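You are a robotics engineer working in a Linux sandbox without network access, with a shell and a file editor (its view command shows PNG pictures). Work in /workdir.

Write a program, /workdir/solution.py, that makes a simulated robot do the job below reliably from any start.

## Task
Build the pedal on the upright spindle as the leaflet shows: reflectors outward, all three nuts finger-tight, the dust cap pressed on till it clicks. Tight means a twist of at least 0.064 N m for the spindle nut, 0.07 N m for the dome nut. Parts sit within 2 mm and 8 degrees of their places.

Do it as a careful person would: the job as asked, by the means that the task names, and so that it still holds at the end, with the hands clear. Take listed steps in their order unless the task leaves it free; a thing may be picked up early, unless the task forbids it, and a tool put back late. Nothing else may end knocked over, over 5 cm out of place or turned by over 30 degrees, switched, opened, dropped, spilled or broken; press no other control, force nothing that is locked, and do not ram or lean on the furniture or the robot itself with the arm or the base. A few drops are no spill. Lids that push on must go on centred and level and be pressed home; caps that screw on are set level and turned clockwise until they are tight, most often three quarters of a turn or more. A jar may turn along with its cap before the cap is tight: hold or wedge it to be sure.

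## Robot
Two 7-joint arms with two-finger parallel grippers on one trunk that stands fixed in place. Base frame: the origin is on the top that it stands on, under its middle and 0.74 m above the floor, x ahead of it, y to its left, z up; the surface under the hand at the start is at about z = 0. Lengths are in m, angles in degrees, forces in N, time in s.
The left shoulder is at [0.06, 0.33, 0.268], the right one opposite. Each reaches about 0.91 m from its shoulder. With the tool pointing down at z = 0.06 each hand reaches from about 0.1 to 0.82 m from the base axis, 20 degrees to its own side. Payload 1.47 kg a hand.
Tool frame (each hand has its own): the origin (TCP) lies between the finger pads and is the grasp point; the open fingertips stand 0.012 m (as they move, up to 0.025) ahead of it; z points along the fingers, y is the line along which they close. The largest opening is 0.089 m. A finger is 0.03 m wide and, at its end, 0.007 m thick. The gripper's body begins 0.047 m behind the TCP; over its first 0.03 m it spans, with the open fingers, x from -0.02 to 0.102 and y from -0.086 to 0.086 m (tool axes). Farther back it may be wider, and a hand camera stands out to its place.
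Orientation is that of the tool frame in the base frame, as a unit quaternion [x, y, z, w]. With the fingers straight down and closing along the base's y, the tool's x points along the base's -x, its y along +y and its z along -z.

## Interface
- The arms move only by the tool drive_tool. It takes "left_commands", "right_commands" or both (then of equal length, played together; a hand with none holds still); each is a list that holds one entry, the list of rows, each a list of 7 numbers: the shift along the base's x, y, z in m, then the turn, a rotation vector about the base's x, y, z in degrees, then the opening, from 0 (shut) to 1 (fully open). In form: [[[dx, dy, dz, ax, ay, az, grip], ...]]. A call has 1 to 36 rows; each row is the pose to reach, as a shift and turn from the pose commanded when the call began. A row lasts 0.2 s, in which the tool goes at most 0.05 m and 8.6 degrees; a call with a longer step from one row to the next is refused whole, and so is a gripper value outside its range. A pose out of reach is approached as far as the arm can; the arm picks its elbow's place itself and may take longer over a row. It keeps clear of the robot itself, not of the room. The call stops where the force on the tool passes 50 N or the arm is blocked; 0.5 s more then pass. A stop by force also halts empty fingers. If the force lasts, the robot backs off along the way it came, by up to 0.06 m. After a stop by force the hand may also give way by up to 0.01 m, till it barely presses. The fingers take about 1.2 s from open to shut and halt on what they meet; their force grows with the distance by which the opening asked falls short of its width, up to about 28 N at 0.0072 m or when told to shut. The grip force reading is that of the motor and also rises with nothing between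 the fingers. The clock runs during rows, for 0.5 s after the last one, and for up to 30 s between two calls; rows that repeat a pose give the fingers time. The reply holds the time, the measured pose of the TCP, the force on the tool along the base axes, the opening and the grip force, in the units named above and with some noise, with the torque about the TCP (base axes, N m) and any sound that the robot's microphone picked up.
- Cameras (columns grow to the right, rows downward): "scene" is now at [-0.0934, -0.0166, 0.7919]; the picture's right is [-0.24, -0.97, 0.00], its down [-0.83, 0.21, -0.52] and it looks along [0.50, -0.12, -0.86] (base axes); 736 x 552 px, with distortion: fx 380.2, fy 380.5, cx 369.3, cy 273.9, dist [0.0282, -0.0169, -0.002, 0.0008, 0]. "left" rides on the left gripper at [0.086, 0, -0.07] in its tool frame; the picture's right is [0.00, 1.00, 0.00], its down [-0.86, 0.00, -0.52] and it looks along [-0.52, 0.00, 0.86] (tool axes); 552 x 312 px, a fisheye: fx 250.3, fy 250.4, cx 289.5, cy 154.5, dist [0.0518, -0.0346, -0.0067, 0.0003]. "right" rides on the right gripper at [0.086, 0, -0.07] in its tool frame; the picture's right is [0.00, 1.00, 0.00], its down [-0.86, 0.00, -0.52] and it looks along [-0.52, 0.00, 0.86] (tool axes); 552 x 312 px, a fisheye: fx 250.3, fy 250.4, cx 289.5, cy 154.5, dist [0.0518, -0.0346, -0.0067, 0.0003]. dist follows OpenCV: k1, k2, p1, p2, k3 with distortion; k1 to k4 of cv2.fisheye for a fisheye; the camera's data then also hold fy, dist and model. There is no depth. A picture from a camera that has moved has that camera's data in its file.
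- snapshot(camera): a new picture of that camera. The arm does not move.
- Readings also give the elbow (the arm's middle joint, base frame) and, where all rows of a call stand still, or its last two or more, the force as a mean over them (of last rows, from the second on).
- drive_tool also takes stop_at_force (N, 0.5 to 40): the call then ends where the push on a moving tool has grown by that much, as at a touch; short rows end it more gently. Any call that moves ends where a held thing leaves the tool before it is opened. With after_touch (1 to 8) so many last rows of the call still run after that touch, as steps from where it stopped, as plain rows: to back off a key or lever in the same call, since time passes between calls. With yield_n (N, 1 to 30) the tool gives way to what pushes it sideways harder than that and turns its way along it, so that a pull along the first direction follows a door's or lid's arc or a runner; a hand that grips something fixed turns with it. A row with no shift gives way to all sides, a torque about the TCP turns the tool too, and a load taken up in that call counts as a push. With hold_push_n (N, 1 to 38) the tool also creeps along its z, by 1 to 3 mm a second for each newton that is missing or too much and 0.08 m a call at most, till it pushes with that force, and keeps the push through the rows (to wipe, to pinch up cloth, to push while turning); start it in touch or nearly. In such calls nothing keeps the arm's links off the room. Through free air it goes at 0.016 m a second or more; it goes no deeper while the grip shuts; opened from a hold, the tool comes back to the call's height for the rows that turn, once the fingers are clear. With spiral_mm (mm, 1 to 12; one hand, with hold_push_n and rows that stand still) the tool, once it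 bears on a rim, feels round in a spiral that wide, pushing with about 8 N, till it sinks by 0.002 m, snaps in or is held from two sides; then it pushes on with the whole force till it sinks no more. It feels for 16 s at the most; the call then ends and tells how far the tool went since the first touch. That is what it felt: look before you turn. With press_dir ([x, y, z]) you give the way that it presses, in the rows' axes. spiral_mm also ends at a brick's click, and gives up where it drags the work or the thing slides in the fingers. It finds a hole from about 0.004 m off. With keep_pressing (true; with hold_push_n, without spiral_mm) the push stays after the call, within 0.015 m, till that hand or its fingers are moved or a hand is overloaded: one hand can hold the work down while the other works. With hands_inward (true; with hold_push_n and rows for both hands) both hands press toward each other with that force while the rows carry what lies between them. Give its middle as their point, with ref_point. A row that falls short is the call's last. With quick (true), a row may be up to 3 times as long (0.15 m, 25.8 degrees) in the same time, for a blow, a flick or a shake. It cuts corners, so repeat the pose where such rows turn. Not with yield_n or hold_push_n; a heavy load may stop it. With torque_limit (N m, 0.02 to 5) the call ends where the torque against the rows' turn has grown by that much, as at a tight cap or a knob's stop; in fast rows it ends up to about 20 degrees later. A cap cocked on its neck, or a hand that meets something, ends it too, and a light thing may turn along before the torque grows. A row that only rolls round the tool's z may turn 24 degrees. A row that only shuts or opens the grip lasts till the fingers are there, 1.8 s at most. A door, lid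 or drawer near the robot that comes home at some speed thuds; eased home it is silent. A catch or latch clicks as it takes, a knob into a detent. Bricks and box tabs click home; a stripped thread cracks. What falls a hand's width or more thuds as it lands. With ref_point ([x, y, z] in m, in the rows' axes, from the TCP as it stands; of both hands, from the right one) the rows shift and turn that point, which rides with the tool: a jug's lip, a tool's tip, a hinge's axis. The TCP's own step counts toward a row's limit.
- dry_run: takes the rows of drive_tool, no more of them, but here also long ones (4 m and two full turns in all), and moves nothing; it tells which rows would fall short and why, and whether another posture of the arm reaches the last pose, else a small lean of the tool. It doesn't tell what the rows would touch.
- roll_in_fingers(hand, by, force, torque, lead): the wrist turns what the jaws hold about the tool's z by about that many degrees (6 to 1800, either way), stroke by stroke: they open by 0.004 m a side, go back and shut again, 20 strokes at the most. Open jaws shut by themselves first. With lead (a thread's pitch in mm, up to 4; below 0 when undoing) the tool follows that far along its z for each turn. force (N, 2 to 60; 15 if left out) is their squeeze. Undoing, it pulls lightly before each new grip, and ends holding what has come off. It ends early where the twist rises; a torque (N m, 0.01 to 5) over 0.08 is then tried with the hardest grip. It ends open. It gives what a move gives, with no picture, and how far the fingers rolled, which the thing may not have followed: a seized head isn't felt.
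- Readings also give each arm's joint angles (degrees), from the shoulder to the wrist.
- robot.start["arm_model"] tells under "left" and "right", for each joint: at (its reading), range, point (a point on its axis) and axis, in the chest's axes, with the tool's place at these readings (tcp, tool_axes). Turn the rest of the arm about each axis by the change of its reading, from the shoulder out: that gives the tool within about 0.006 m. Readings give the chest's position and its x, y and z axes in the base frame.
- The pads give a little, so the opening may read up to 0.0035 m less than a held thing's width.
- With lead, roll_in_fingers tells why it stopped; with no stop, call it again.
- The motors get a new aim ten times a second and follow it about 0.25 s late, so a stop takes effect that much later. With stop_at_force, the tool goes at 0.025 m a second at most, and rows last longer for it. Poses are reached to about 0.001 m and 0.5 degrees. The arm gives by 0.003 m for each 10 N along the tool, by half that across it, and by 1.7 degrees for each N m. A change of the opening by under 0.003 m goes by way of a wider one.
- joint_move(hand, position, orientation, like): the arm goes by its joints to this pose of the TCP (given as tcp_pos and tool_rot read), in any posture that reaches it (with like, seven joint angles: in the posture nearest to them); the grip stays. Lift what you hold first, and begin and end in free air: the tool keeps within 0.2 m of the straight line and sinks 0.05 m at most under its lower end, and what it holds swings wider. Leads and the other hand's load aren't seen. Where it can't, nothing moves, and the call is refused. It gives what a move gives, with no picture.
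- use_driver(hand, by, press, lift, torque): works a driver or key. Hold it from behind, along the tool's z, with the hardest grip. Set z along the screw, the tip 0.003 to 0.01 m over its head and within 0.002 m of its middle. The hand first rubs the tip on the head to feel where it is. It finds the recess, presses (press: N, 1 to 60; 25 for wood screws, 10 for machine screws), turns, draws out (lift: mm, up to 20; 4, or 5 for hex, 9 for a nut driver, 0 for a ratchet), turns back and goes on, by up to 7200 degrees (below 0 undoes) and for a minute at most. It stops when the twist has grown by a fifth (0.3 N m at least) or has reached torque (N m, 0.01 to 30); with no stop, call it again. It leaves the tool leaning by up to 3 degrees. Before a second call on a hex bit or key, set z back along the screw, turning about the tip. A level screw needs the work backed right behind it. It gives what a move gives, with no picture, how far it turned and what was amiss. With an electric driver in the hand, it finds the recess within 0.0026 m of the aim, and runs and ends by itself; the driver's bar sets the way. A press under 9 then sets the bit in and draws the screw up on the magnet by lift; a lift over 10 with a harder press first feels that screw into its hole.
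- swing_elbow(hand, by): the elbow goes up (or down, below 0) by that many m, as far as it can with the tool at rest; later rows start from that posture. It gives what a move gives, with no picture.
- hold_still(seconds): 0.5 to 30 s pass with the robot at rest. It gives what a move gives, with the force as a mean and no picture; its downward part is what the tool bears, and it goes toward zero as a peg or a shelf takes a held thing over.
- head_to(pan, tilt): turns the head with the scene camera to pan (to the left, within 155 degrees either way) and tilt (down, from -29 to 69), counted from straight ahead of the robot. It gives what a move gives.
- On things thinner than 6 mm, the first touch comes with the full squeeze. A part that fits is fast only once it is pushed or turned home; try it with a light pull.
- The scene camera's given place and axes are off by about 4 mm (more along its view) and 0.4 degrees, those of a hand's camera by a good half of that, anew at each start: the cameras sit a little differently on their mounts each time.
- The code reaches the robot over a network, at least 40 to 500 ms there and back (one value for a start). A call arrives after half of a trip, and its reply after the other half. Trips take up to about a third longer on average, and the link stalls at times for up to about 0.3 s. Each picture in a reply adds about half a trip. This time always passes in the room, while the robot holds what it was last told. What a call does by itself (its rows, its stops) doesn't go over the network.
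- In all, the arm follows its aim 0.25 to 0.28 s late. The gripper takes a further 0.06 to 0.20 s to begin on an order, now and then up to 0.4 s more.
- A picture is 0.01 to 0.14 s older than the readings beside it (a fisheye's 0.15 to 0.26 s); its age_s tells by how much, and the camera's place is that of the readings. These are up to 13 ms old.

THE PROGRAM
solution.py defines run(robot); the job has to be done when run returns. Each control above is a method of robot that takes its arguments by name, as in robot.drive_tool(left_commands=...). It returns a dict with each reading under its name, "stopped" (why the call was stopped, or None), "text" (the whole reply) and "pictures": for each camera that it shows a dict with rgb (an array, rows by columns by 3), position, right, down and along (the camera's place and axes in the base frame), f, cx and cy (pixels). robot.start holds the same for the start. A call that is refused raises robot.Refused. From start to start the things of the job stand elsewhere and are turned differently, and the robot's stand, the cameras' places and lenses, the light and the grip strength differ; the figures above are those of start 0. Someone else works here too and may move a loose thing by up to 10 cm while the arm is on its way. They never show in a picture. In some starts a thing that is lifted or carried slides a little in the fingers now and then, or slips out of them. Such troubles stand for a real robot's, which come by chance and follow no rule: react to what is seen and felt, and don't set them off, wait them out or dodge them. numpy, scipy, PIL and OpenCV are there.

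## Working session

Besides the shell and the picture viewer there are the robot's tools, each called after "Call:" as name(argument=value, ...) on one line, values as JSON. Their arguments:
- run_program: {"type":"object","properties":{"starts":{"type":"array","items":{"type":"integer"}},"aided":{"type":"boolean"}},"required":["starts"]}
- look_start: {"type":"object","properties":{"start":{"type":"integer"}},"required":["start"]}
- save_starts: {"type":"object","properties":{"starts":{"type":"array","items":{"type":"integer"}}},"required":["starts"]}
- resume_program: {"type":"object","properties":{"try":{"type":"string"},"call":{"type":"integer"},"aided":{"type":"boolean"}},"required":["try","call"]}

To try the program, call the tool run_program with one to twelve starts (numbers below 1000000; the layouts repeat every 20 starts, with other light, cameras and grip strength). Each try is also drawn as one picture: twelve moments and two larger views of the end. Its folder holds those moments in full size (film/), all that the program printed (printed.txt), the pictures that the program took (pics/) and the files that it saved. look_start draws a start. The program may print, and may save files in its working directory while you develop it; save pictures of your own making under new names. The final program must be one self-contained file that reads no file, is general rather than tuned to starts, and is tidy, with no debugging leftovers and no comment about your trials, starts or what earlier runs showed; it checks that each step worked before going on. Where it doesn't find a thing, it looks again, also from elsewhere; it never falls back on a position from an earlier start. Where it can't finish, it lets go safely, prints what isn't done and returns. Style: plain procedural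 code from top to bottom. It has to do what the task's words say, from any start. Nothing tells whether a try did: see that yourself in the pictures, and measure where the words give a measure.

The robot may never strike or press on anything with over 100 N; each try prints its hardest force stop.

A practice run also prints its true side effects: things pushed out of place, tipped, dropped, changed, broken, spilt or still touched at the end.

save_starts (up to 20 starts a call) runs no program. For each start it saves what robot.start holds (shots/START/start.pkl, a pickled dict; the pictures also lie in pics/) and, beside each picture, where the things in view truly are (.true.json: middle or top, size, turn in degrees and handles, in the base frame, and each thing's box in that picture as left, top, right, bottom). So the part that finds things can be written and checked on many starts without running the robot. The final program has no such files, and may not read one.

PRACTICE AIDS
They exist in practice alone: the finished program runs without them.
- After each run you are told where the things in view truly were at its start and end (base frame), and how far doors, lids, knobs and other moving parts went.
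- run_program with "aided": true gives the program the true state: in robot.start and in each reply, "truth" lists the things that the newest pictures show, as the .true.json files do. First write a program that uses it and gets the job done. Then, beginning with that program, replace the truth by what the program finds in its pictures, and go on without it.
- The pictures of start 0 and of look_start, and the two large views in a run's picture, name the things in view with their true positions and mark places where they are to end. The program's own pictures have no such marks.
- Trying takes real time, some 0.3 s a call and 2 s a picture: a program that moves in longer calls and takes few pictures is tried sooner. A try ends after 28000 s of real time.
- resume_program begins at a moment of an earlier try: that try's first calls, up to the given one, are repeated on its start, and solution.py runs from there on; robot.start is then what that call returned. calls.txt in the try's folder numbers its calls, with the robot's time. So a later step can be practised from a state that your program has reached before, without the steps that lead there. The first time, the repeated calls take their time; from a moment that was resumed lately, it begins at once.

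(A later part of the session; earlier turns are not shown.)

```bash
cd /workdir; ls; wc -l src/*.py; cat dev/mk.sh; cat src/a_motion.py
```

```text
bak
data
dev
pics
runs
shots
solution.py
src
start0
  248 src/a_motion.py
  153 src/b_camera.py
  201 src/c_shapes.py
  348 src/d_find.py
  262 src/e_room.py
  235 src/f_hand.py
  478 src/g_build.py
 1925 total
#!/bin/bash
# mk.sh [extra files...]  -> solution.py
cd /workdir; cat src/*.py "$@" > solution.py; python3 -c "import solution" && wc -l solution.py; rm -rf __pycache__
"""Builds the block pedal on its spindle with the right hand and that hand's camera.

Lengths are in mm and angles in degrees; they are converted where the robot is called.
A pose is a 4 x 4 matrix in the base frame.
"""
from functools import lru_cache
from itertools import product
from types import SimpleNamespace

import cv2
import numpy as np
from scipy import ndimage
from scipy.spatial import ConvexHull
from scipy.spatial.transform import Rotation

FULL_OPENING = 89.0
ROW_SHIFT, ROW_TURN, ROW_ROLL, MAX_ROWS = 45.0, 8.3, 22.0, 36
UP = np.array([0.0, 0.0, 1.0])

FELL_SHORT = "the hand fell short"

# aim and opening are what the hand was last told; held is the part that it carries.
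arm = SimpleNamespace(robot=None, reading=None, aim=None, opening=FULL_OPENING, base=None, held=None, heard="")


class Trouble(Exception):
    """A step did not work."""


class Dropped(Trouble):
    """The held part has left the fingers."""


class Missing(Trouble):
    """A thing is nowhere to be seen."""


# ---------------------------------------------------------------- poses

def shift(x=0.0, y=0.0, z=0.0):
    pose = np.eye(4)
    pose[:3, 3] = x, y, z
    return pose


def turn(x=0.0, y=0.0, z=0.0):
    """The pose of a rotation vector."""
    pose = np.eye(4)
    pose[:3, :3] = Rotation.from_rotvec([x, y, z], degrees=True).as_matrix()
    return pose


def apply(pose, points):
    return np.asarray(points, float) @ pose[:3, :3].T + pose[:3, 3]


def inverse(pose):
    return np.linalg.inv(pose)


def wrap(angle, period=360.0):
    return (angle + period / 2) % period - period / 2


def bearing(vector):
    return np.degrees(np.arctan2(vector[1], vector[0]))


def heading(angle):
    return np.array([np.cos(np.radians(angle)), np.sin(np.radians(angle)), 0.0])


def turn_between(start, end):
    return Rotation.from_matrix(end[:3, :3] @ start[:3, :3].T).as_rotvec(degrees=True)


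def hand_pose(point, yaw, lean=0.0):
    """Fingers down with the camera looking along yaw; a lean points the fingers against that way."""
    return shift(*point) @ turn(z=yaw) @ turn(y=180 + lean)


def hand_yaw(pose):
    return bearing(pose[:3, 1]) - 90


def hand_lean(pose):
    return np.degrees(np.arctan2(-pose[:3, 2] @ heading(hand_yaw(pose)), -pose[2, 2]))


def about(point, move):
    """The move made about a point instead of the origin."""
    return shift(*point) @ move @ shift(*-np.asarray(point, float))


# ---------------------------------------------------------------- moving the hand

def ask(control, **arguments):
    """Calls one of the robot's controls and notes what the microphone heard."""
    try:
        reply = getattr(arm.robot, control)(**arguments)
    except arm.robot.Refused as why:
        raise Trouble(f"the robot refused a call ({why})") from why
    arm.heard += reply.get("heard") or ""
    return reply


def measured(hand="right"):
    pose = shift(*np.array(arm.reading[hand + "_tcp_pos"]) * 1000)
    pose[:3, :3] = Rotation.from_quat(arm.reading[hand + "_tool_rot"]).as_matrix()
    return pose


def gap():
    return arm.reading["right_opening"] * 1000


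def between(start, end, step=ROW_SHIFT, angle=ROW_TURN):
    """Poses along the straight way from start to end."""
    way, spin = end[:3, 3] - start[:3, 3], turn_between(start, end)
    count = int(max(1, np.ceil(np.linalg.norm(way) / step), np.ceil(np.linalg.norm(spin) / angle)))
    poses = []
    for part in np.arange(1, count + 1) / count:
        pose = turn(*spin * part) @ start
        pose[:3, 3] = start[:3, 3] + way * part
        poses.append(pose)
    return poses


def rows_for(start, poses, openings):
    return [[*map(float, (pose[:3, 3] - start[:3, 3]) / 1000), *map(float, turn_between(start, pose)),
             float(np.clip(opening / FULL_OPENING, 0, 1))] for pose, opening in zip(poses, openings)]


def check_grip():
    part = arm.held
    if part and (gap() < max(part.gap - 2.5, 0.4 * part.gap) or "left the tool" in (arm.reading["stopped"] or "")):
        arm.held = None
        raise Dropped(f"the {part.kind.name} slipped out of the fingers")


def nearest_on(path, pose):
    """The pose, moved onto the nearest point of a path of poses."""
    points = np.array([step[:3, 3] for step in path])
    ways = np.diff(points, axis=0)
    parts = (((pose[:3, 3] - points[:-1]) * ways).sum(1) / ((ways ** 2).sum(1) + 1e-9)).clip(0, 1)
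    misses = points[:-1] + ways * parts[:, None] - pose[:3, 3]
    miss = min(misses, key=np.linalg.norm)
    return shift(*miss) @ pose if np.linalg.norm(miss) < 2.5 else pose


def drive(poses, openings=None, **options):
    """Plays the poses, one a row; returns why it stopped, or None."""
    openings = [arm.opening] * len(poses) if openings is None else openings
    first = 0
    while first < len(poses):
        last = first + 1
        while (last < min(len(poses), first + MAX_ROWS)
               and np.linalg.norm(turn_between(arm.aim, poses[last])) < 170):
            last += 1
        path = [arm.aim] + poses[first:last]
        rows = rows_for(arm.aim, path[1:], openings[first:last])
        arm.reading = ask("drive_tool", right_commands=[rows], **options)
        arm.aim, arm.opening, first = path[-1], openings[last - 1], last
        now, stop = measured(), arm.reading["stopped"]
        miss = now[:3, 3] - arm.aim[:3, 3]
        if "hold_push_n" in options:
            arm.aim = shift(z=miss[2]) @ arm.aim if not stop else now
        elif stop:
            arm.aim = nearest_on(path, now)
        elif np.linalg.norm(miss) > 6 or np.linalg.norm(turn_between(now, arm.aim)) > 3:
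            arm.aim, stop = now, FELL_SHORT
        elif not options and np.linalg.norm((path[-1] - path[0])[:3, 3]) > 5:
            # The joints move in small steps, so a small miss tells only a little about where the aim truly is.
            trust = np.where(np.abs(miss) > 1.8, 0.8, 0.2)
            arm.aim = shift(*trust * miss) @ turn(*0.3 * turn_between(arm.aim, now)) @ arm.aim
        check_grip()
        if stop:
            return stop
    return None


def go(pose, step=ROW_SHIFT, **options):
    """Straight to the pose, through what should be free air."""
    stop = drive(between(arm.aim, pose, step), **options)
    if stop:
        raise Trouble(stop)


def rise(height, step=ROW_SHIFT):
    go(shift(z=height) @ arm.aim, step)


def set_opening(opening):
    return drive([arm.aim], [opening])


def settle(goal, point, tolerance):
    """Goes to the goal and nudges the aim until a point of the tool frame is truly over or under its place there."""
    go(goal, 20)
    for _ in range(12):
        miss = (apply(goal, point) - apply(measured(), point)) * [1, 1, 0]
        if np.linalg.norm(miss) < tolerance:
            break
        go(shift(*0.7 * miss) @ arm.aim)


def feel_down(depth, force=4.0, step=4.0):
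    """Lowers the hand by at most that depth; tells whether it touched something."""
    return drive(between(arm.aim, shift(z=-depth) @ arm.aim, step), stop_at_force=force) is not None


def press(force, rows):
    """Pushes down with that force, as far as it goes."""
    drive([arm.aim] * rows, hold_push_n=force, press_dir=[0, 0, -1])


def ease_off(height):
    """Rises after a push, which leaves the aim deeper than the hand."""
    drive(between(arm.aim, shift(z=height) @ arm.aim, 10))


def wrist_roll_at(pose):
    """The last joint's reading to be expected there, within half a turn of its middle."""
    now = measured()
    swing = wrap(bearing(pose[:3, 3] - arm.base) - bearing(now[:3, 3] - arm.base))
    return wrap(arm.reading["right_joint angles"][6] + swing - hand_yaw(pose) + hand_yaw(now))


def way_across(start, end, other_way=False):
    """Poses from start to end that keep off the arm's own base and within the wrist's range.

    Near the ends of that range, the wrist may get there by turning the other way round.
    """
    ends = [pose[:3, 3] - arm.base for pose in (start, end)]
    swing = wrap(bearing(ends[1]) - bearing(ends[0]))
    roll = wrist_roll_at(end)
    spin = swing - roll + wrist_roll_at(start) + other_way * np.copysign(360, roll)
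    leans = hand_lean(start), hand_lean(end)
    radii = [np.hypot(*point[:2]) for point in ends]
    length = np.linalg.norm([np.radians(swing) * max(radii), radii[1] - radii[0], ends[1][2] - ends[0][2]])
    count = int(max(1, np.ceil(length / 40), np.ceil(np.hypot(spin, leans[1] - leans[0]) / 8)))
    poses = []
    for part in np.arange(1, count) / count:
        point = heading(bearing(ends[0]) + swing * part) * (radii[0] + (radii[1] - radii[0]) * part)
        point[2] = ends[0][2] + (ends[1][2] - ends[0][2]) * part
        poses.append(hand_pose(arm.base + point, hand_yaw(start) + spin * part,
                               leans[0] + (leans[1] - leans[0]) * part))
    return poses + between(poses[-1] if poses else start, end)
```

```bash
cd /workdir; cat dev/log.py; echo ------; cat dev/mock.py; echo -----; cat dev/t15.py; cat dev/show.sh
```

```text
# ======================================================== DEV LOGGING
import pickle, time, copy, traceback, os
np.set_printoptions(linewidth=220, suppress=True, precision=1)
D = SimpleNamespace(stack=[], n=0, truth=[], t0=time.time())
TN={'end plate':'pedal end plate','barrel':'pedal barrel','tread':'rubber tread','reflector':'amber reflector','washer':'brass washer'}
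def P(*a): print('%6.1f'%arm.reading['time_s'], ' '*len(D.stack), *a, flush=True)
def tru(name, near):
    c=[t for t in D.truth if t['name']==TN.get(name,name)]
    if not c: return 'no truth'
    t=min(c,key=lambda t:np.linalg.norm(np.array(t['centre'])*1000-near))
    return 'true-bel %s yaw %s tilt %s'%(np.round(np.array(t['centre'])*1000-near,1),t['yaw'],t['tilt'])
def mid(shape,pose): return apply(pose,(shape.corners.min(0)+shape.corners.max(0))/2)
def heldinfo():
    h=arm.held
    if not h: return ''
    p=measured()@h.in_hand
    return 'foot %s %s'%(p[:3,3],tru(h.kind.name,mid(h.kind.shape,p)))
class Spy:
    def __init__(s,r): s.r=r; s.start=r.start; s.Refused=r.Refused
    def __getattr__(s,n):
        def f(**k):
            r=getattr(s.r,n)(**k)
            if r.get('truth'): D.truth=r['truth']
            if n=='snapshot': D.pic=r['pictures']['right']
            elif n=='dry_run':
                if 'right hand would fall short' in r: P('   dry:',r['right hand would fall short'][:130])
            else:
                extra={a:b for a,b in r.items() if not a.startswith(('left','right','chest','head','text','time','truth','pict','stopped','arm_model'))}
                opts={a:b for a,b in k.items() if not a.endswith('commands') and a!='hand'}
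                if r['stopped'] or extra or 'hold_push_n' in k or n!='drive_tool' or getattr(D,'verbose',0):
                    old=arm.reading; arm.reading=r
                    P('  >',n if n!='drive_tool' else '',opts,(r['stopped'] or '').replace('(right hand): the force on the tool changed','force').replace('stopped in ','')[:(13 if 'force on the tool changed' in (r['stopped'] or '') else 90)],extra or '','z %.1f'%measured()[2,3],'F',r['right_ft_force'],'T',r['right_wrist_torque'],'gap %.1f'%gap(),heldinfo())
                    arm.reading=old
            return r
        return f
def plain(p): return dict(kind=p.kind.name,rest=[r is getattr(p,'rest',p.kind.rests[0]) for r in p.kind.rests].index(True),**{k:getattr(p,k) for k in('pose','seat','in_hand','gap') if hasattr(p,k)},point=p.grip.point if hasattr(p,'grip') else None)
def wrapf(name,after=None,show=True):
    f=globals()[name]
    def g(*a,**k):
        if show: P(name,*[x for x in a if isinstance(x,(str,int,float))])
        D.stack.append(name)
        try: r=f(*a,**k)
        except Trouble as e: P('TROUBLE',e) if not getattr(e,'said',0) else 0; e.said=1; raise
        finally: D.stack.pop()
        if after: after(r,*a,**k)
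        return r
    globals()[name]=g
def after_look(v):
    os.makedirs('v',exist_ok=True)
    pickle.dump(dict(pic=D.pic,tool=v.tool,gap=v.opening,stack=list(D.stack),mount=camera.mount,offset=camera.offset,level=0.0,table=camera.table_colour,truth=D.truth,time=arm.reading['time_s'],
        held=plain(arm.held) if arm.held else None,parts=[plain(p) for p in room.parts],built=[plain(p) for p in room.built],stand=room.stand,pedal=room.pedal,leaflets=room.leaflets),open('view%03d.pkl'%D.n,'wb'))
    D.n+=1
wrapf('look',after_look,False)
def after_survey(r):
    P('mount',camera.mount[:3,3],'offset',camera.offset,'stand',room.stand[:3,3],'leaflets',len(room.leaflets),'real %d cpu %d'%(time.time()-D.t0,time.process_time()))
    P('; '.join('%s %d %d %.2f%s'%(p.kind.name,*middle_of(p)[:2],p.match,' L' if p.rest is not p.kind.rests[0] else '') for p in room.parts))
    pickle.dump((room.boards,room.clutter),open('maps.pkl','wb'))
wrapf('survey',after_survey)
wrapf('take_stock',after_survey,False)
wrapf('look_closely',lambda r,p:P(' close',p.kind.name,'views',D.n-3,'NOT THERE' if not r else '',middle_of(p),'yaw %.0f'%bearing(p.pose[:3,0]),'L' if p.rest is not p.kind.rests[0] else '','match %.2f'%p.match,tru(p.kind.name,middle_of(p))),False)
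wrapf('best_grip',lambda g,*a:P(' grip',None if g is None else 'yaw %.0f lean %.0f point %s roll %.0f clear %s'%(hand_yaw(g.pose),hand_lean(g.pose),g.point,wrist_roll_at(g.pose),clearances(obstacles(a[0]),apply(g.pose,load_points(g.width+FINGER_ROOM))))),False)
wrapf('pick',lambda r,*a:P(' picked gap %.1f'%gap(),'lean',turn_between(a[0].rest.pose,turn(z=-bearing((a[0].pose@inverse(a[0].rest.pose))[:3,0]))@a[0].pose)[:2],heldinfo()),False)
wrapf('see_pedal',lambda r,v:0 and P(' pedal view',D.n-1,'yaw %.1f'%bearing(room.pedal[:3,0]),'top off',apply(room.pedal,[0,0,119])[:2]-room.stand[:2,3],tru('barrel',apply(room.pedal,[0,0,77.7]))),False)
wrapf('see_seat',lambda r,sort,seat,*a:P(' seat view',D.n-2,sort.name,'pedal %.1f'%bearing(room.pedal[:3,0]),apply(room.pedal,[0,0,119])[:2]-room.stand[:2,3],'match %.2f raised %.1f off'%r[:2],(inverse(room.pedal@seat)@r[2])[:3,3],'yaw %.1f'%bearing((inverse(room.pedal@seat)@r[2])[:3,0]),tru(sort.name,mid(sort.shape,r[2]))),False)
_sh=see_held
def see_held(v):
    old=arm.held.in_hand; m=_sh(v); new=arm.held.in_hand
    P('  held view',D.n-1,'%.2f'%m,'d',new[:3,3]-old[:3,3],'rot',turn_between(old,new),heldinfo()); return m
wrapf('find_way_in',lambda r,p,*a,**k:P(' in',r,foot_of_held()-p,heldinfo()),False)
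wrapf('slide_down',lambda r,*a,**k:P(' slid',heldinfo()),False)
for n in ('search','put_down','push_down','take_stock','square_pedal','square_tread'):
    if n in globals(): wrapf(n)
for n in [n for n in globals() if n.startswith('fit_')]: wrapf(n)
STEPS=[(a,c,globals()[f.__name__]) for a,c,f in STEPS]
def note_stroke(k,stop,axis):
    if k%4==0 or stop:
        T=arm.reading['right_wrist_torque'];F=arm.reading['right_ft_force']; g=gap()
        look()
        P('  stroke',k,'axis',axis,'F',F,'T',T,'gap %.1f'%g,tru('dome nut',axis),'| barrel',tru('barrel',apply(room.pedal,[0,0,77.7])))
_run=run
def run(robot):
    try: _run(Spy(robot))
    except Exception: print(traceback.format_exc()[-700:])
    P('END real %d cpu %d'%(time.time()-D.t0,time.process_time()))
------
# control-flow smoke test: kinematic robot, vision stubbed
import sys,os,glob,pickle
os.makedirs('/tmp/mock',exist_ok=True); os.chdir('/tmp/mock')
exec(open('/workdir/solution.py').read().replace('def run(robot):','def run(robot):',1))
d=pickle.load(open('/workdir/runs/018_start0/view021.pkl','rb')); S0=pickle.load(open('/workdir/shots/0/start.pkl','rb'))
def mk(x): k=KINDS[x['kind']]; return SimpleNamespace(kind=k,rest=k.rests[0],pose=x['pose'] if not x['rest'] else shift(*x['pose'][:2,3]),match=1)
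class R:
    Refused=RuntimeError
    def __init__(s):
        s.start=S0; s.T=shift(*np.array(S0['right_tcp_pos'])*1000)@turn(y=180); s.o=89; s.t=0; s.n=0; s.tight=0
    def rep(s,stop=None,**k):
        s.n+=1; s.t+=1
        return {**S0,'time_s':s.t,'stopped':stop,'right_tcp_pos':s.T[:3,3]/1000,'right_tool_rot':Rotation.from_matrix(s.T[:3,:3]).as_quat(),'right_opening':s.o/1000,'right_mean force':[0,0,0],'truth':d['truth'],**k}
    def drive_tool(s,right_commands=None,**k):
        if not right_commands: return s.rep()
        rows=np.array(right_commands[0]); assert 1<=len(rows)<=36
        prev=np.zeros(7)
        for r in rows:
            a=np.linalg.norm(turn_between(turn(*prev[3:6]),turn(*r[3:6])))
            assert np.linalg.norm(r[:3]-prev[:3])<=0.05*(3 if k.get('quick') else 1) and a<=8.6*(3 if k.get('quick') else 1),(r,prev); prev=r
        r=rows[-1]; p=s.T[:3,3]+r[:3]*1000; s.T=turn(*r[3:6])@s.T; s.T[:3,3]=p
        o=r[6]*89; s.o=o if o>0 else s.o if arm.held else max(s.o-FINGER_ROOM,0)
        if 'torque_limit' in k:
            s.tight+=1
            if s.tight%22==0: return s.rep('the torque grew',right_wrist_torque=[0,0,0.12])
        return s.rep(**({'heard':'snap'} if k.get('hold_push_n',0)>25 else {}))
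    def dry_run(s,**k): assert len(k['right_commands'][0])<=36; return {}
    def hold_still(s,**k): return s.rep()
    def snapshot(s,camera):
        c=s.T@inverse(d['tool'])@shift(*np.array(d['pic']['position'])*1000); A=s.T[:3,:3]@d['tool'][:3,:3].T
        return s.rep(pictures={'right':{**d['pic'],'position':c[:3,3]/1000,**{k:A@d['pic'][k] for k in('right','down','along')}}})
    def roll_in_fingers(s,**k): s.o=21; s.T[2,3]-=8; return s.rep('the twist at the wrist rose to the torque asked for',**{'fingers rolled':900})
def survey():
    camera.table_colour=d['table']; room.stand=room.pedal=d['stand']; room.leaflets=d['leaflets']; room.parts=[mk(x) for x in d['parts']]
    room.boards,room.clutter=pickle.load(open('/workdir/runs/018_start0/maps.pkl','rb'))
_fit=fit
def fit(views,shape,placed,spreads,*a,**k): return placed(*np.zeros(len(spreads)))
def edge_match(views,shape,pose,moves=np.zeros((1,3)),blockers=()):
    return 0.7-0.01*np.linalg.norm(moves,axis=1)
def examine(views,sort,way,spot,angle,reach=5):
    p=min([p for p in room.parts if p.kind is sort],key=lambda p:np.linalg.norm(middle_of(p)[:2]-spot))
    return SimpleNamespace(kind=sort,rest=way,pose=p.pose,match=1.0*(way is sort.rests[0]))
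def develop(view): view.open_sight=np.ones(view.rgb.shape[:2],np.float32)
r=R()
if len(sys.argv)>1:
    import cProfile,pstats; cProfile.run('run(r)','/tmp/prof'); pstats.Stats('/tmp/prof').sort_stats('cumtime').print_stats(28)
else: run(r)
print('calls',r.n)
-----
exec(open('/workdir/dev/lib.py').read())
np.set_printoptions(linewidth=200,suppress=True)
N={'end plate':'pedal end plate','barrel':'pedal barrel','tread':'rubber tread','reflector':'amber reflector','washer':'brass washer'}
for s in map(int,sys.argv[1:]):
    V,T=dataset(s); camera.mount,room.stand,room.leaflets=pickle.load(open(f'/workdir/data/cal{s}.pkl','rb')); room.pedal=room.stand
    for v in V: develop(v)
    room.parts=[]; room.holders=[]; t0=time.time()
    find_parts(V,SEARCH_LOW,SEARCH_HIGH,KINDS.values()); t1=time.time()
    line=''
    for p in room.parts:
        m=middle_of(p); t=min([t for t in T if t['name']==N.get(p.kind.name,p.kind.name)],key=lambda t:np.linalg.norm(m-np.array(t['centre'])*1000))
        d=np.linalg.norm(m-np.array(t['centre'])*1000); ly=p.rest is not p.kind.rests[0]
        dy=wrap(bearing(p.pose[:3,0])-t['yaw'],p.rest.period) if p.rest.period and not ly else 0
        line+=' %s %.1f%s%s%s'%(p.kind.name[:3],p.match,' d%d'%d if d>3 else '',' L' if ly else '',' y%d'%dy if abs(dy)>5 else '')


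    print(s,len(room.parts),line,round(t1-t0),round(time.time()-t1),flush=True)
#!/bin/bash
# show.sh run_start from to
awk -v a=${2:-0} -v b=${3:-99999} '($1+0>=a && $1+0<=b) || $1+0==0' /workdir/runs/$1/printed.txt | sed -e 's/  */ /g' -e 's/\[ /[/g' -e "s/{'stop_at_force': \([0-9.]*\)}/f\1/" -e 's/true-bel/tb/' -e 's/ force b* *z/ z/' | cut -c1-${4:-190}
```

```bash
cd /workdir; cat src/b_camera.py src/c_shapes.py
```

```text
# ---------------------------------------------------------------- the hand's shape

def tip_length(opening):
    """How far the fingertips stand ahead of the TCP."""
    return 25.0 - 13.0 * (max(opening - 12.0, 0.0) / 77.0) ** 2.2


def hand_boxes(opening):
    """Boxes (x range, y range, z range) round the fingers, knuckles, body, camera and wrist, in the tool frame."""
    half, tip = opening / 2, tip_length(opening)
    boxes = []
    for side in (-1, 1):
        boxes += [((-16, 16), (side * half, side * (half + 7)), (tip - 40, tip)),
                  ((-8, 8), (side * half, side * (half + 14)), (tip - 40, tip - 13)),
                  ((-18, 18), (side * half, side * (half + 26)), (tip - 52, tip - 34)),
                  ((-18, 18), (side * half, side * (half * 0.65 + 58)), (-60, tip - 52))]
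    return boxes + [((-38, 38), (-52, 52), (-150, -47)), ((38, 102), (-22, 22), (-110, -55)),
                    ((-62, -38), (-30, 30), (-130, -85)), ((-55, 55), (-55, 55), (-300, -150))]


def box_points(box, step):
    """Points on a box's faces."""
    axes = [np.linspace(low, high, int(abs(high - low) / step) + 2) for low, high in box]
    points = np.stack(np.meshgrid(*axes), -1).reshape(-1, 3)
    return points[np.isclose(points[..., None], box).any((1, 2))]


@lru_cache
def hand_points(opening):
    """Points all over the hand; those behind the fingers stand out a little, to be safe."""
    boxes = hand_boxes(opening)
    fingers = [box_points(box, 4) for box in boxes if box[2][1] > -5]
    return np.vstack(fingers + [box_points(box, 8) + 4 * UP for box in boxes if box[2][1] <= -5])


# ---------------------------------------------------------------- the hand's camera

# mount and offset correct the camera's given place, in its own frame and in the base frame.
camera = SimpleNamespace(mount=np.eye(4), offset=np.zeros(3), table_colour=None)


def make_view(picture, tool, opening):
    """A picture with its camera's place as given, and the pose and opening of the hand that took it."""
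    pose = shift(*np.array(picture["position"]) * 1000 - camera.offset)
    axes = np.array([picture["right"], picture["down"], picture["along"]]).T
    pose[:3, :3] = Rotation.from_matrix(axes).as_matrix()
    rgb = picture["rgb"].astype(np.float32)
    view = SimpleNamespace(rgb=rgb, pose=pose, tool=tool, opening=opening, dist=picture["dist"],
                           focal=np.array([picture["f"], picture["fy"]]),
                           centre=np.array([picture["cx"], picture["cy"]]))
    develop(view)
    return view


def develop(view):
    view.open_sight = open_sight(view)
    view.colour = colour_against_table(view)
    view.light = light_and_tint(view)
    view.grain = edge_directions(view)


def look():
    """A view from where the hand is, once it has come to rest."""
    drive([arm.aim])
    return make_view(ask("snapshot", camera="right")["pictures"]["right"], measured(), gap())


def eye(view):
    return (view.pose @ camera.mount)[:3, 3]


def project(view, points):
    """Where points of the base frame appear in the fisheye picture."""
    pose = view.pose @ camera.mount
    local = (points - pose[:3, 3]) @ pose[:3, :3]
    off_axis = np.maximum(np.hypot(local[..., 0], local[..., 1]), 1e-9)
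    angle = np.minimum(np.arctan2(off_axis, local[..., 2]), 1.3)
    k, square = view.dist, angle * angle
    radius = angle * (1 + square * (k[0] + square * (k[1] + square * (k[2] + square * k[3]))))
    return local[..., :2] * (radius / off_axis)[..., None] * view.focal + view.centre


def sample(image, pixels, method=cv2.INTER_LINEAR):
    """The image's values at an array of pixels of any shape; zero outside of it."""
    count = pixels.size // 2
    padded = np.zeros((count // 256 + 1, 256, 2), np.float32)
    padded.reshape(-1, 2)[:count] = pixels.reshape(-1, 2)
    values = cv2.remap(image, padded, None, method).reshape(-1, *image.shape[2:])
    return values[:count].reshape(*pixels.shape[:-1], *image.shape[2:])


def open_sight(view):
    """1 for the pixels that show the room, 0 for the lens's rim and the fingers."""
    mask = np.zeros(view.rgb.shape[:2], np.uint8)
    cv2.circle(mask, tuple(map(int, view.centre)), int(view.focal[0] * 1.06), 1, -1)
    mask[:2] = mask[-2:] = mask[:, :2] = mask[:, -2:] = 0
    fingers = np.zeros_like(mask)
    for box in hand_boxes(view.opening)[:8]:
        outline = cv2.convexHull(np.round(project(view, apply(view.tool, box_points(box, 12)))).astype(np.int32))
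        cv2.fillConvexPoly(fingers, outline, 1)
    margin = 3 if camera.mount[:3, 3].any() else 17
    return (mask * (1 - cv2.dilate(fingers, np.ones((margin, margin), np.uint8)))).astype(np.float32)


def colour_against_table(view):
    """Lightness, warmth and greenness of each pixel, as logarithms that are zero on the bare table."""
    red, green, blue = np.log(cv2.GaussianBlur(view.rgb, (0, 0), 0.6) + 4).transpose(2, 0, 1)
    colour = np.stack([green, red - blue, green - (red + blue) / 2], -1)
    lit = colour[(view.open_sight > 0) & (green > 4.3)]
    if camera.table_colour is None:
        return colour
    table = lit[np.abs(lit[:, 1] - camera.table_colour[1]) < 0.05]
    lightness = np.median(table[:, 0]) if len(table) > 5000 else camera.table_colour[0]
    return colour - np.float32([lightness, *camera.table_colour[1:]])


def learn_table_colour(views):
    """The commonest colour at table height is the table's."""
    spots = plane((100, -600), (450, 100), 5, 0)
    seen = np.vstack([sample(view.colour, project(view, spots))[sample(view.open_sight, project(view, spots)) > 0.99]
                      for view in views])
    counts, edges = np.histogram(seen[:, 1], np.arange(-0.5, 1.5, 0.02))
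    commonest = edges[np.argmax(ndimage.gaussian_filter1d(counts, 1))] + 0.01
    camera.table_colour = np.median(seen[np.abs(seen[:, 1] - commonest) < 0.05], axis=0)
    for view in views:
        develop(view)


def light_and_tint(view):
    """Linear brightness, and two tints that are zero on the table whether it is lit or shaded."""
    red, green, blue = ((view.rgb / 150) ** 2.2).transpose(2, 0, 1)
    warmth = 0.25 if camera.table_colour is None else camera.table_colour[1]
    red, blue = red * np.exp(-1.1 * warmth), blue * np.exp(1.1 * warmth)
    channels = [(red + 2 * green + blue) / 4, 1.3 * (red - blue), green - (red + blue) / 2]
    return cv2.GaussianBlur(np.stack(channels, -1).astype(np.float32), (0, 0), 0.5)


def edge_directions(view):
    """The direction of the edge at each pixel as a doubled angle, of length 1 on a clear edge."""
    smooth = cv2.GaussianBlur(view.light, (0, 0), 0.6)
    gain = 68 / (smooth[..., :1] + 0.02) ** 0.55
    across, down = (cv2.Sobel(smooth, cv2.CV_32F, *order) / 8 * gain for order in ((1, 0), (0, 1)))
    doubled = np.stack([(across ** 2 - down ** 2).sum(-1), (2 * across * down).sum(-1)], -1)
    strength = (across ** 2 + down ** 2).sum(-1, keepdims=True)
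    rivals = cv2.GaussianBlur(strength, (0, 0), 1.5)[..., None]
    return 1.5 * doubled / (strength + rivals + 12) * view.open_sight[..., None]


def plane(low, high, step, z):
    xs, ys = np.arange(low[0], high[0], step), np.arange(low[1], high[1], step)
    return np.stack(np.broadcast_arrays(xs[:, None], ys[None, :], float(z)), -1)


# ---------------------------------------------------------------- shapes

def ring(diameter, z, x=0.0, y=0.0, corners=32):
    angles = np.arange(corners) * 2 * np.pi / corners
    return np.c_[x + diameter / 2 * np.cos(angles), y + diameter / 2 * np.sin(angles), np.full(corners, z)]


def cylinder(diameter, foot, top, x=0.0, y=0.0, corners=32):
    return np.vstack([ring(diameter, foot, x, y, corners), ring(diameter, top, x, y, corners)])


def hexagon(across_flats, foot, top, x=0.0, y=0.0):
    """A hexagonal prism with two flats facing along y."""
    return cylinder(across_flats / np.cos(np.pi / 6), foot, top, x, y, 6)


def block(length, width, foot, top, x=0.0, y=0.0, chamfer=0.0):
    corners = [(length / 2 - chamfer, width / 2), (length / 2, width / 2 - chamfer)]
    return np.array([(x + i * a, y + j * b, z) for a, b in corners for i in (-1, 1) for j in (-1, 1)
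                     for z in (foot, top)])


def edge_samples(start, end, normal, other_normal, spacing):
    """Rows of point, direction and the normals of the two faces that meet along the edge."""
    length = np.linalg.norm(end - start)
    count = max(1, round(length / spacing))
    return [(start + (end - start) * (k + 0.5) / count, (end - start) / length, normal, other_normal)
            for k in range(count)]


def make_shape(pieces, marks=(), spacing=2.5):
    """A shape from convex pieces, each given by its corners, and closed lines drawn on upper (+1) or lower (-1) faces."""
    hulls = [ConvexHull(piece) for piece in pieces]
    solids = [np.unique(np.round(hull.equations, 5), axis=0) for hull in hulls]
    edges = []
    for hull, solid in zip(hulls, solids):
        own = []
        for face, neighbours in enumerate(hull.neighbors):
            for other in neighbours[neighbours > face]:
                normals = hull.equations[[face, other], :3]
                if normals[0] @ normals[1] < 0.9999:
                    ends = hull.points[np.intersect1d(hull.simplices[face], hull.simplices[other])]
                    own += edge_samples(*ends, *normals, spacing)
        own = np.array(own)
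        edges.append(own[distance_to([other for other in solids if other is not solid], own[:, 0]) > 0.05])
    for line, facing in marks:
        edges += [np.array(edge_samples(start, end, facing * UP, facing * UP, spacing))
                  for start, end in zip(line, np.roll(line, -1, 0))]
    return SimpleNamespace(edges=np.vstack(edges), solids=solids, corners=np.vstack(pieces))


def distance_to(solids, points):
    """How far the points are outside the nearest solid (at least; below zero inside of it)."""
    nearest = np.full(len(points), 1e3)
    for planes in solids:
        nearest = np.minimum(nearest, (points @ planes[:, :3].T + planes[:, 3]).max(1))
    return nearest


def solids_at(shape, pose):
    return [planes @ inverse(pose) for planes in shape.solids]


def joined(things):
    """One shape from pairs of shape and pose."""
    edges = [shape.edges @ pose[:3, :3].T + np.outer([1, 0, 0, 0], pose[:3, 3]) for shape, pose in things]
    return SimpleNamespace(edges=np.vstack(edges), solids=[planes for thing in things for planes in solids_at(*thing)],
                           corners=np.vstack([apply(pose, shape.corners) for shape, pose in things]))


def hidden_by(solids, points, eye_point):
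    hidden = np.zeros(len(points), bool)
    for planes in solids:
        outside = points @ planes[:, :3].T + planes[:, 3] + 0.15
        rate = (eye_point - points) @ planes[:, :3].T + 1e-9
        crossing = -outside / rate
        hidden |= np.where(rate > 0, crossing, 1.0).min(1) > np.where(rate < 0, crossing, 0.0).max(1).clip(0)
    return hidden


ROD_RADIUS, SPINDLE_TOP, BOARD_TOP, STAND_TOP = 29.0, 131.0, 10.0, 6.0
SLOT = np.array([(12, 6.5), (10.3, 6.5), (10.3, 8.3), (6.6, 8.3), (6.6, -8.3), (10.3, -8.3), (10.3, -6.5), (12, -6.5)])

STAND_FITTINGS = ([block(29.7, 37.3, STAND_TOP, 22.3), cylinder(7.8, 22.3, SPINDLE_TOP - 1, corners=24), cylinder(17.8, 33, 36.2)]
                  + [hexagon(9.7, STAND_TOP, 10.3, x, y) for x in (-25, 25) for y in (-35, 35)])
STAND = make_shape([block(70, 90, 0, STAND_TOP)] + STAND_FITTINGS, spacing=4)
STAND_DETAIL = make_shape(STAND_FITTINGS, spacing=2)
STAND_DETAIL.edges = STAND_DETAIL.edges[STAND_DETAIL.edges[:, 0, 2] > 9.9]
LEAFLET = make_shape([np.array([(x, y, z) for x, z in ((0, 0), (134, 265), (193, 0)) for y in (-210, 210)], float)],
                     spacing=8)
LEAFLET.edges = LEAFLET.edges[LEAFLET.edges[:, 0, 0] < 0.506 * LEAFLET.edges[:, 0, 2] + 1]
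LARGE_BEARING = make_shape([cylinder(22, 0, 6)], [(ring(d, z), side) for d in (10, 13.4, 18.8)
                                                  for z, side in ((6, 1), (0, -1))])
SMALL_BEARING = make_shape([cylinder(16, 0, 5, corners=24)], [(ring(8.2, z, corners=20), side)
                                                              for z, side in ((5, 1), (0, -1))])
WASHER = make_shape([cylinder(15, 0, 1.8, corners=24)], [(ring(8.4, z, corners=20), side)
                                                         for z, side in ((1.8, 1), (0, -1))])
SPINDLE_NUT = make_shape([hexagon(13, 0, 6.5)], [(ring(8.4, z, corners=20), side)
                                                 for z, side in ((6.5, 1), (0, -1))], spacing=1.5)
BARREL = make_shape([block(86, 29, 8, 10.5, chamfer=1.5), cylinder(21, 10.5, 83.5), cylinder(26, 0, 8)]
                    + [cylinder(5, 10.5, 81.5, x, corners=16) for x in (-ROD_RADIUS, ROD_RADIUS)],
                    [(ring(16.5, 83.5), 1)], spacing=3.5)
TREAD = make_shape([block(18.6, 24, 0, 62, -2.7), block(5.4, 3.7, 0, 62, 9.3, 10.15), block(5.4, 3.7, 0, 62, 9.3, -10.15),
                    block(1.7, 1.8, 0, 62, 11.15, 7.4), block(1.7, 1.8, 0, 62, 11.15, -7.4)],
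                   [(ring(6, z, corners=12), side) for z, side in ((62, 1), (0, -1))])
REFLECTOR = make_shape([block(3, 16, 0, 61)])
END_PLATE = make_shape([block(86, 29, 0, 2.5, chamfer=1.5)],
                       [(line, side) for z, side in ((2.5, 1), (0, -1))
                        for line in (ring(22, z), ring(5.9, z, -ROD_RADIUS, corners=12), ring(5.9, z, ROD_RADIUS, corners=12))],
                       spacing=3.5)
DOME_NUT = make_shape([hexagon(11, 0, 8.5), np.vstack([ring(10.4 * np.cos(a), 8.5 + 4.7 * np.sin(a), corners=16)
                                                       for a in (0, 0.45, 0.9, 1.35)])],
                      [(ring(5, 0, corners=10), -1)], spacing=1.8)
DUST_CAP = make_shape([np.vstack([cylinder(25, 0, 18), ring(14, 19.5)])], [(ring(21, 0), -1)])
PEG = make_shape([cylinder(12, 0, 27, corners=8)])
REFLECTOR_HOLDER = make_shape([block(10, 24, 0, 19)])


# ---------------------------------------------------------------- fitting shapes to pictures

def seen_edges(view, shape, pose, blockers=()):
    """The shape's edge samples that the view can show: their numbers, pixels, normals and whether on the outline."""
    camera_point = apply(inverse(pose), eye(view))
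    points, along, first, second = shape.edges.transpose(1, 0, 2)
    facing = [((camera_point - points) * normal).sum(1) > 0 for normal in (first, second)]
    bend = (first * second).sum(1)
    outline = facing[0] != facing[1]
    numbers = np.flatnonzero(outline | (facing[0] & facing[1] & ((bend < 0.6) | (bend > 0.99995))))
    numbers = numbers[~hidden_by(shape.solids, points[numbers], camera_point)]
    placed = apply(pose, points[numbers])
    pixels = project(view, placed)
    way = project(view, apply(pose, points[numbers] + 0.1 * along[numbers])) - pixels
    normals = way[:, ::-1] * [1, -1] / (np.linalg.norm(way, axis=1, keepdims=True) + 1e-9)
    keep = (sample(view.open_sight, pixels) > 0.99) & ~hidden_by(blockers, placed, eye(view))
    return numbers[keep], pixels[keep], normals[keep], outline[numbers[keep]]


def nearest_edges(view, pixels, normals, reach):
    """How far along each normal the clearest edge within reach lies, and its contrast."""
    steps = np.arange(-reach - 1, reach + 1.01, 0.25)
    lines = pixels[:, None] + normals[:, None] * steps[:, None]
    beside = 0.8 * normals[:, None, ::-1] * [1, -1]
    profile = sum(sample(view.light, lines + k * beside, cv2.INTER_CUBIC) for k in (-1, 0, 1)) / 3
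    gain = 68 / (np.abs(profile[..., 0]).mean(1, keepdims=True) + 0.02) ** 0.55
    slope, steps = np.linalg.norm(profile[:, 4:] - profile[:, :-4], axis=2) * gain, steps[3:-3]
    before, here, after = slope[:, :-2], slope[:, 1:-1], slope[:, 2:]
    peaks = here * (here >= before) * (here >= after)
    best = np.arange(len(pixels)), (peaks * np.exp(-(steps / reach) ** 2)).argmax(1)
    bend = np.minimum(before[best] - 2 * here[best] + after[best], -1e-6)
    return steps[best[1]] + 0.125 * np.clip((before[best] - after[best]) / bend, -2, 2), peaks[best]


def fit(views, shape, placed, spreads, reaches=(4, 2.5, 1.5, 1.2), blockers=()):
    """The pose placed(*values) whose edges meet the pictures' edges; spreads tell how far values may be from zero."""
    values = np.zeros(len(spreads))
    for reach in reaches:
        pose, found = placed(*values), []
        for view in views:
            numbers, pixels, normals, outline = seen_edges(view, shape, pose, blockers)
            if len(numbers) > 3:
                offsets, contrast = nearest_edges(view, pixels, normals, reach)
                weights = np.sqrt(np.clip(contrast - 2.5, 0, 20) / 20) * np.where(outline, 1.0, 0.6)
                found.append((view, shape.edges[numbers, 0], pixels + normals * offsets[:, None], normals * weights[:, None]))
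        if not found:
            break

        def misses(trial):
            pose = placed(*trial)
            return np.concatenate([((project(view, apply(pose, points)) - targets) * normals).sum(1)
                                   for view, points, targets, normals in found])

        now = misses(values)
        slopes = np.array([(misses(values + 0.01 * unit) - now) / 0.01 for unit in np.eye(len(values))]).T
        prior, change = (0.5 / np.array(spreads)) ** 2, np.zeros(len(values))
        for _ in range(15):
            trusted = slopes.T / (1 + ((now + slopes @ change) / max(0.3, reach / 5)) ** 2)
            change = -np.linalg.solve(trusted @ slopes + np.diag(prior), trusted @ now + prior * values)
        values = values + change
    return placed(*values)


def edge_match(views, shape, pose, moves=np.zeros((1, 3)), blockers=()):
    """How well the pictures' edges follow the shape's, from about 0 to 1, with the pose shifted by each of the moves."""
    total, count = np.zeros(len(moves)), 8.0
    for view in views:
        numbers, pixels, normals, outline = seen_edges(view, shape, pose, blockers)
        if len(numbers) > 3:
            points = apply(pose, shape.edges[numbers, 0])
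            weights = np.where(outline, 1.0, 0.5)
            doubled = np.c_[normals[:, 0] ** 2 - normals[:, 1] ** 2, 2 * normals[:, 0] * normals[:, 1]]
            if np.abs(moves).max() < 6:
                slopes = project(view, points + np.eye(3)[:, None]) - pixels
                moved = np.float32(moves) @ np.float32(slopes).reshape(3, -1) + np.float32(pixels).ravel()
            else:
                moved = project(view, points + moves[:, None])
            grain = sample(view.grain, moved.reshape(-1, 2)).reshape(len(moves), -1)
            total += grain @ np.float32(doubled * weights[:, None]).ravel()
            count += weights.sum()
    return total / count
```

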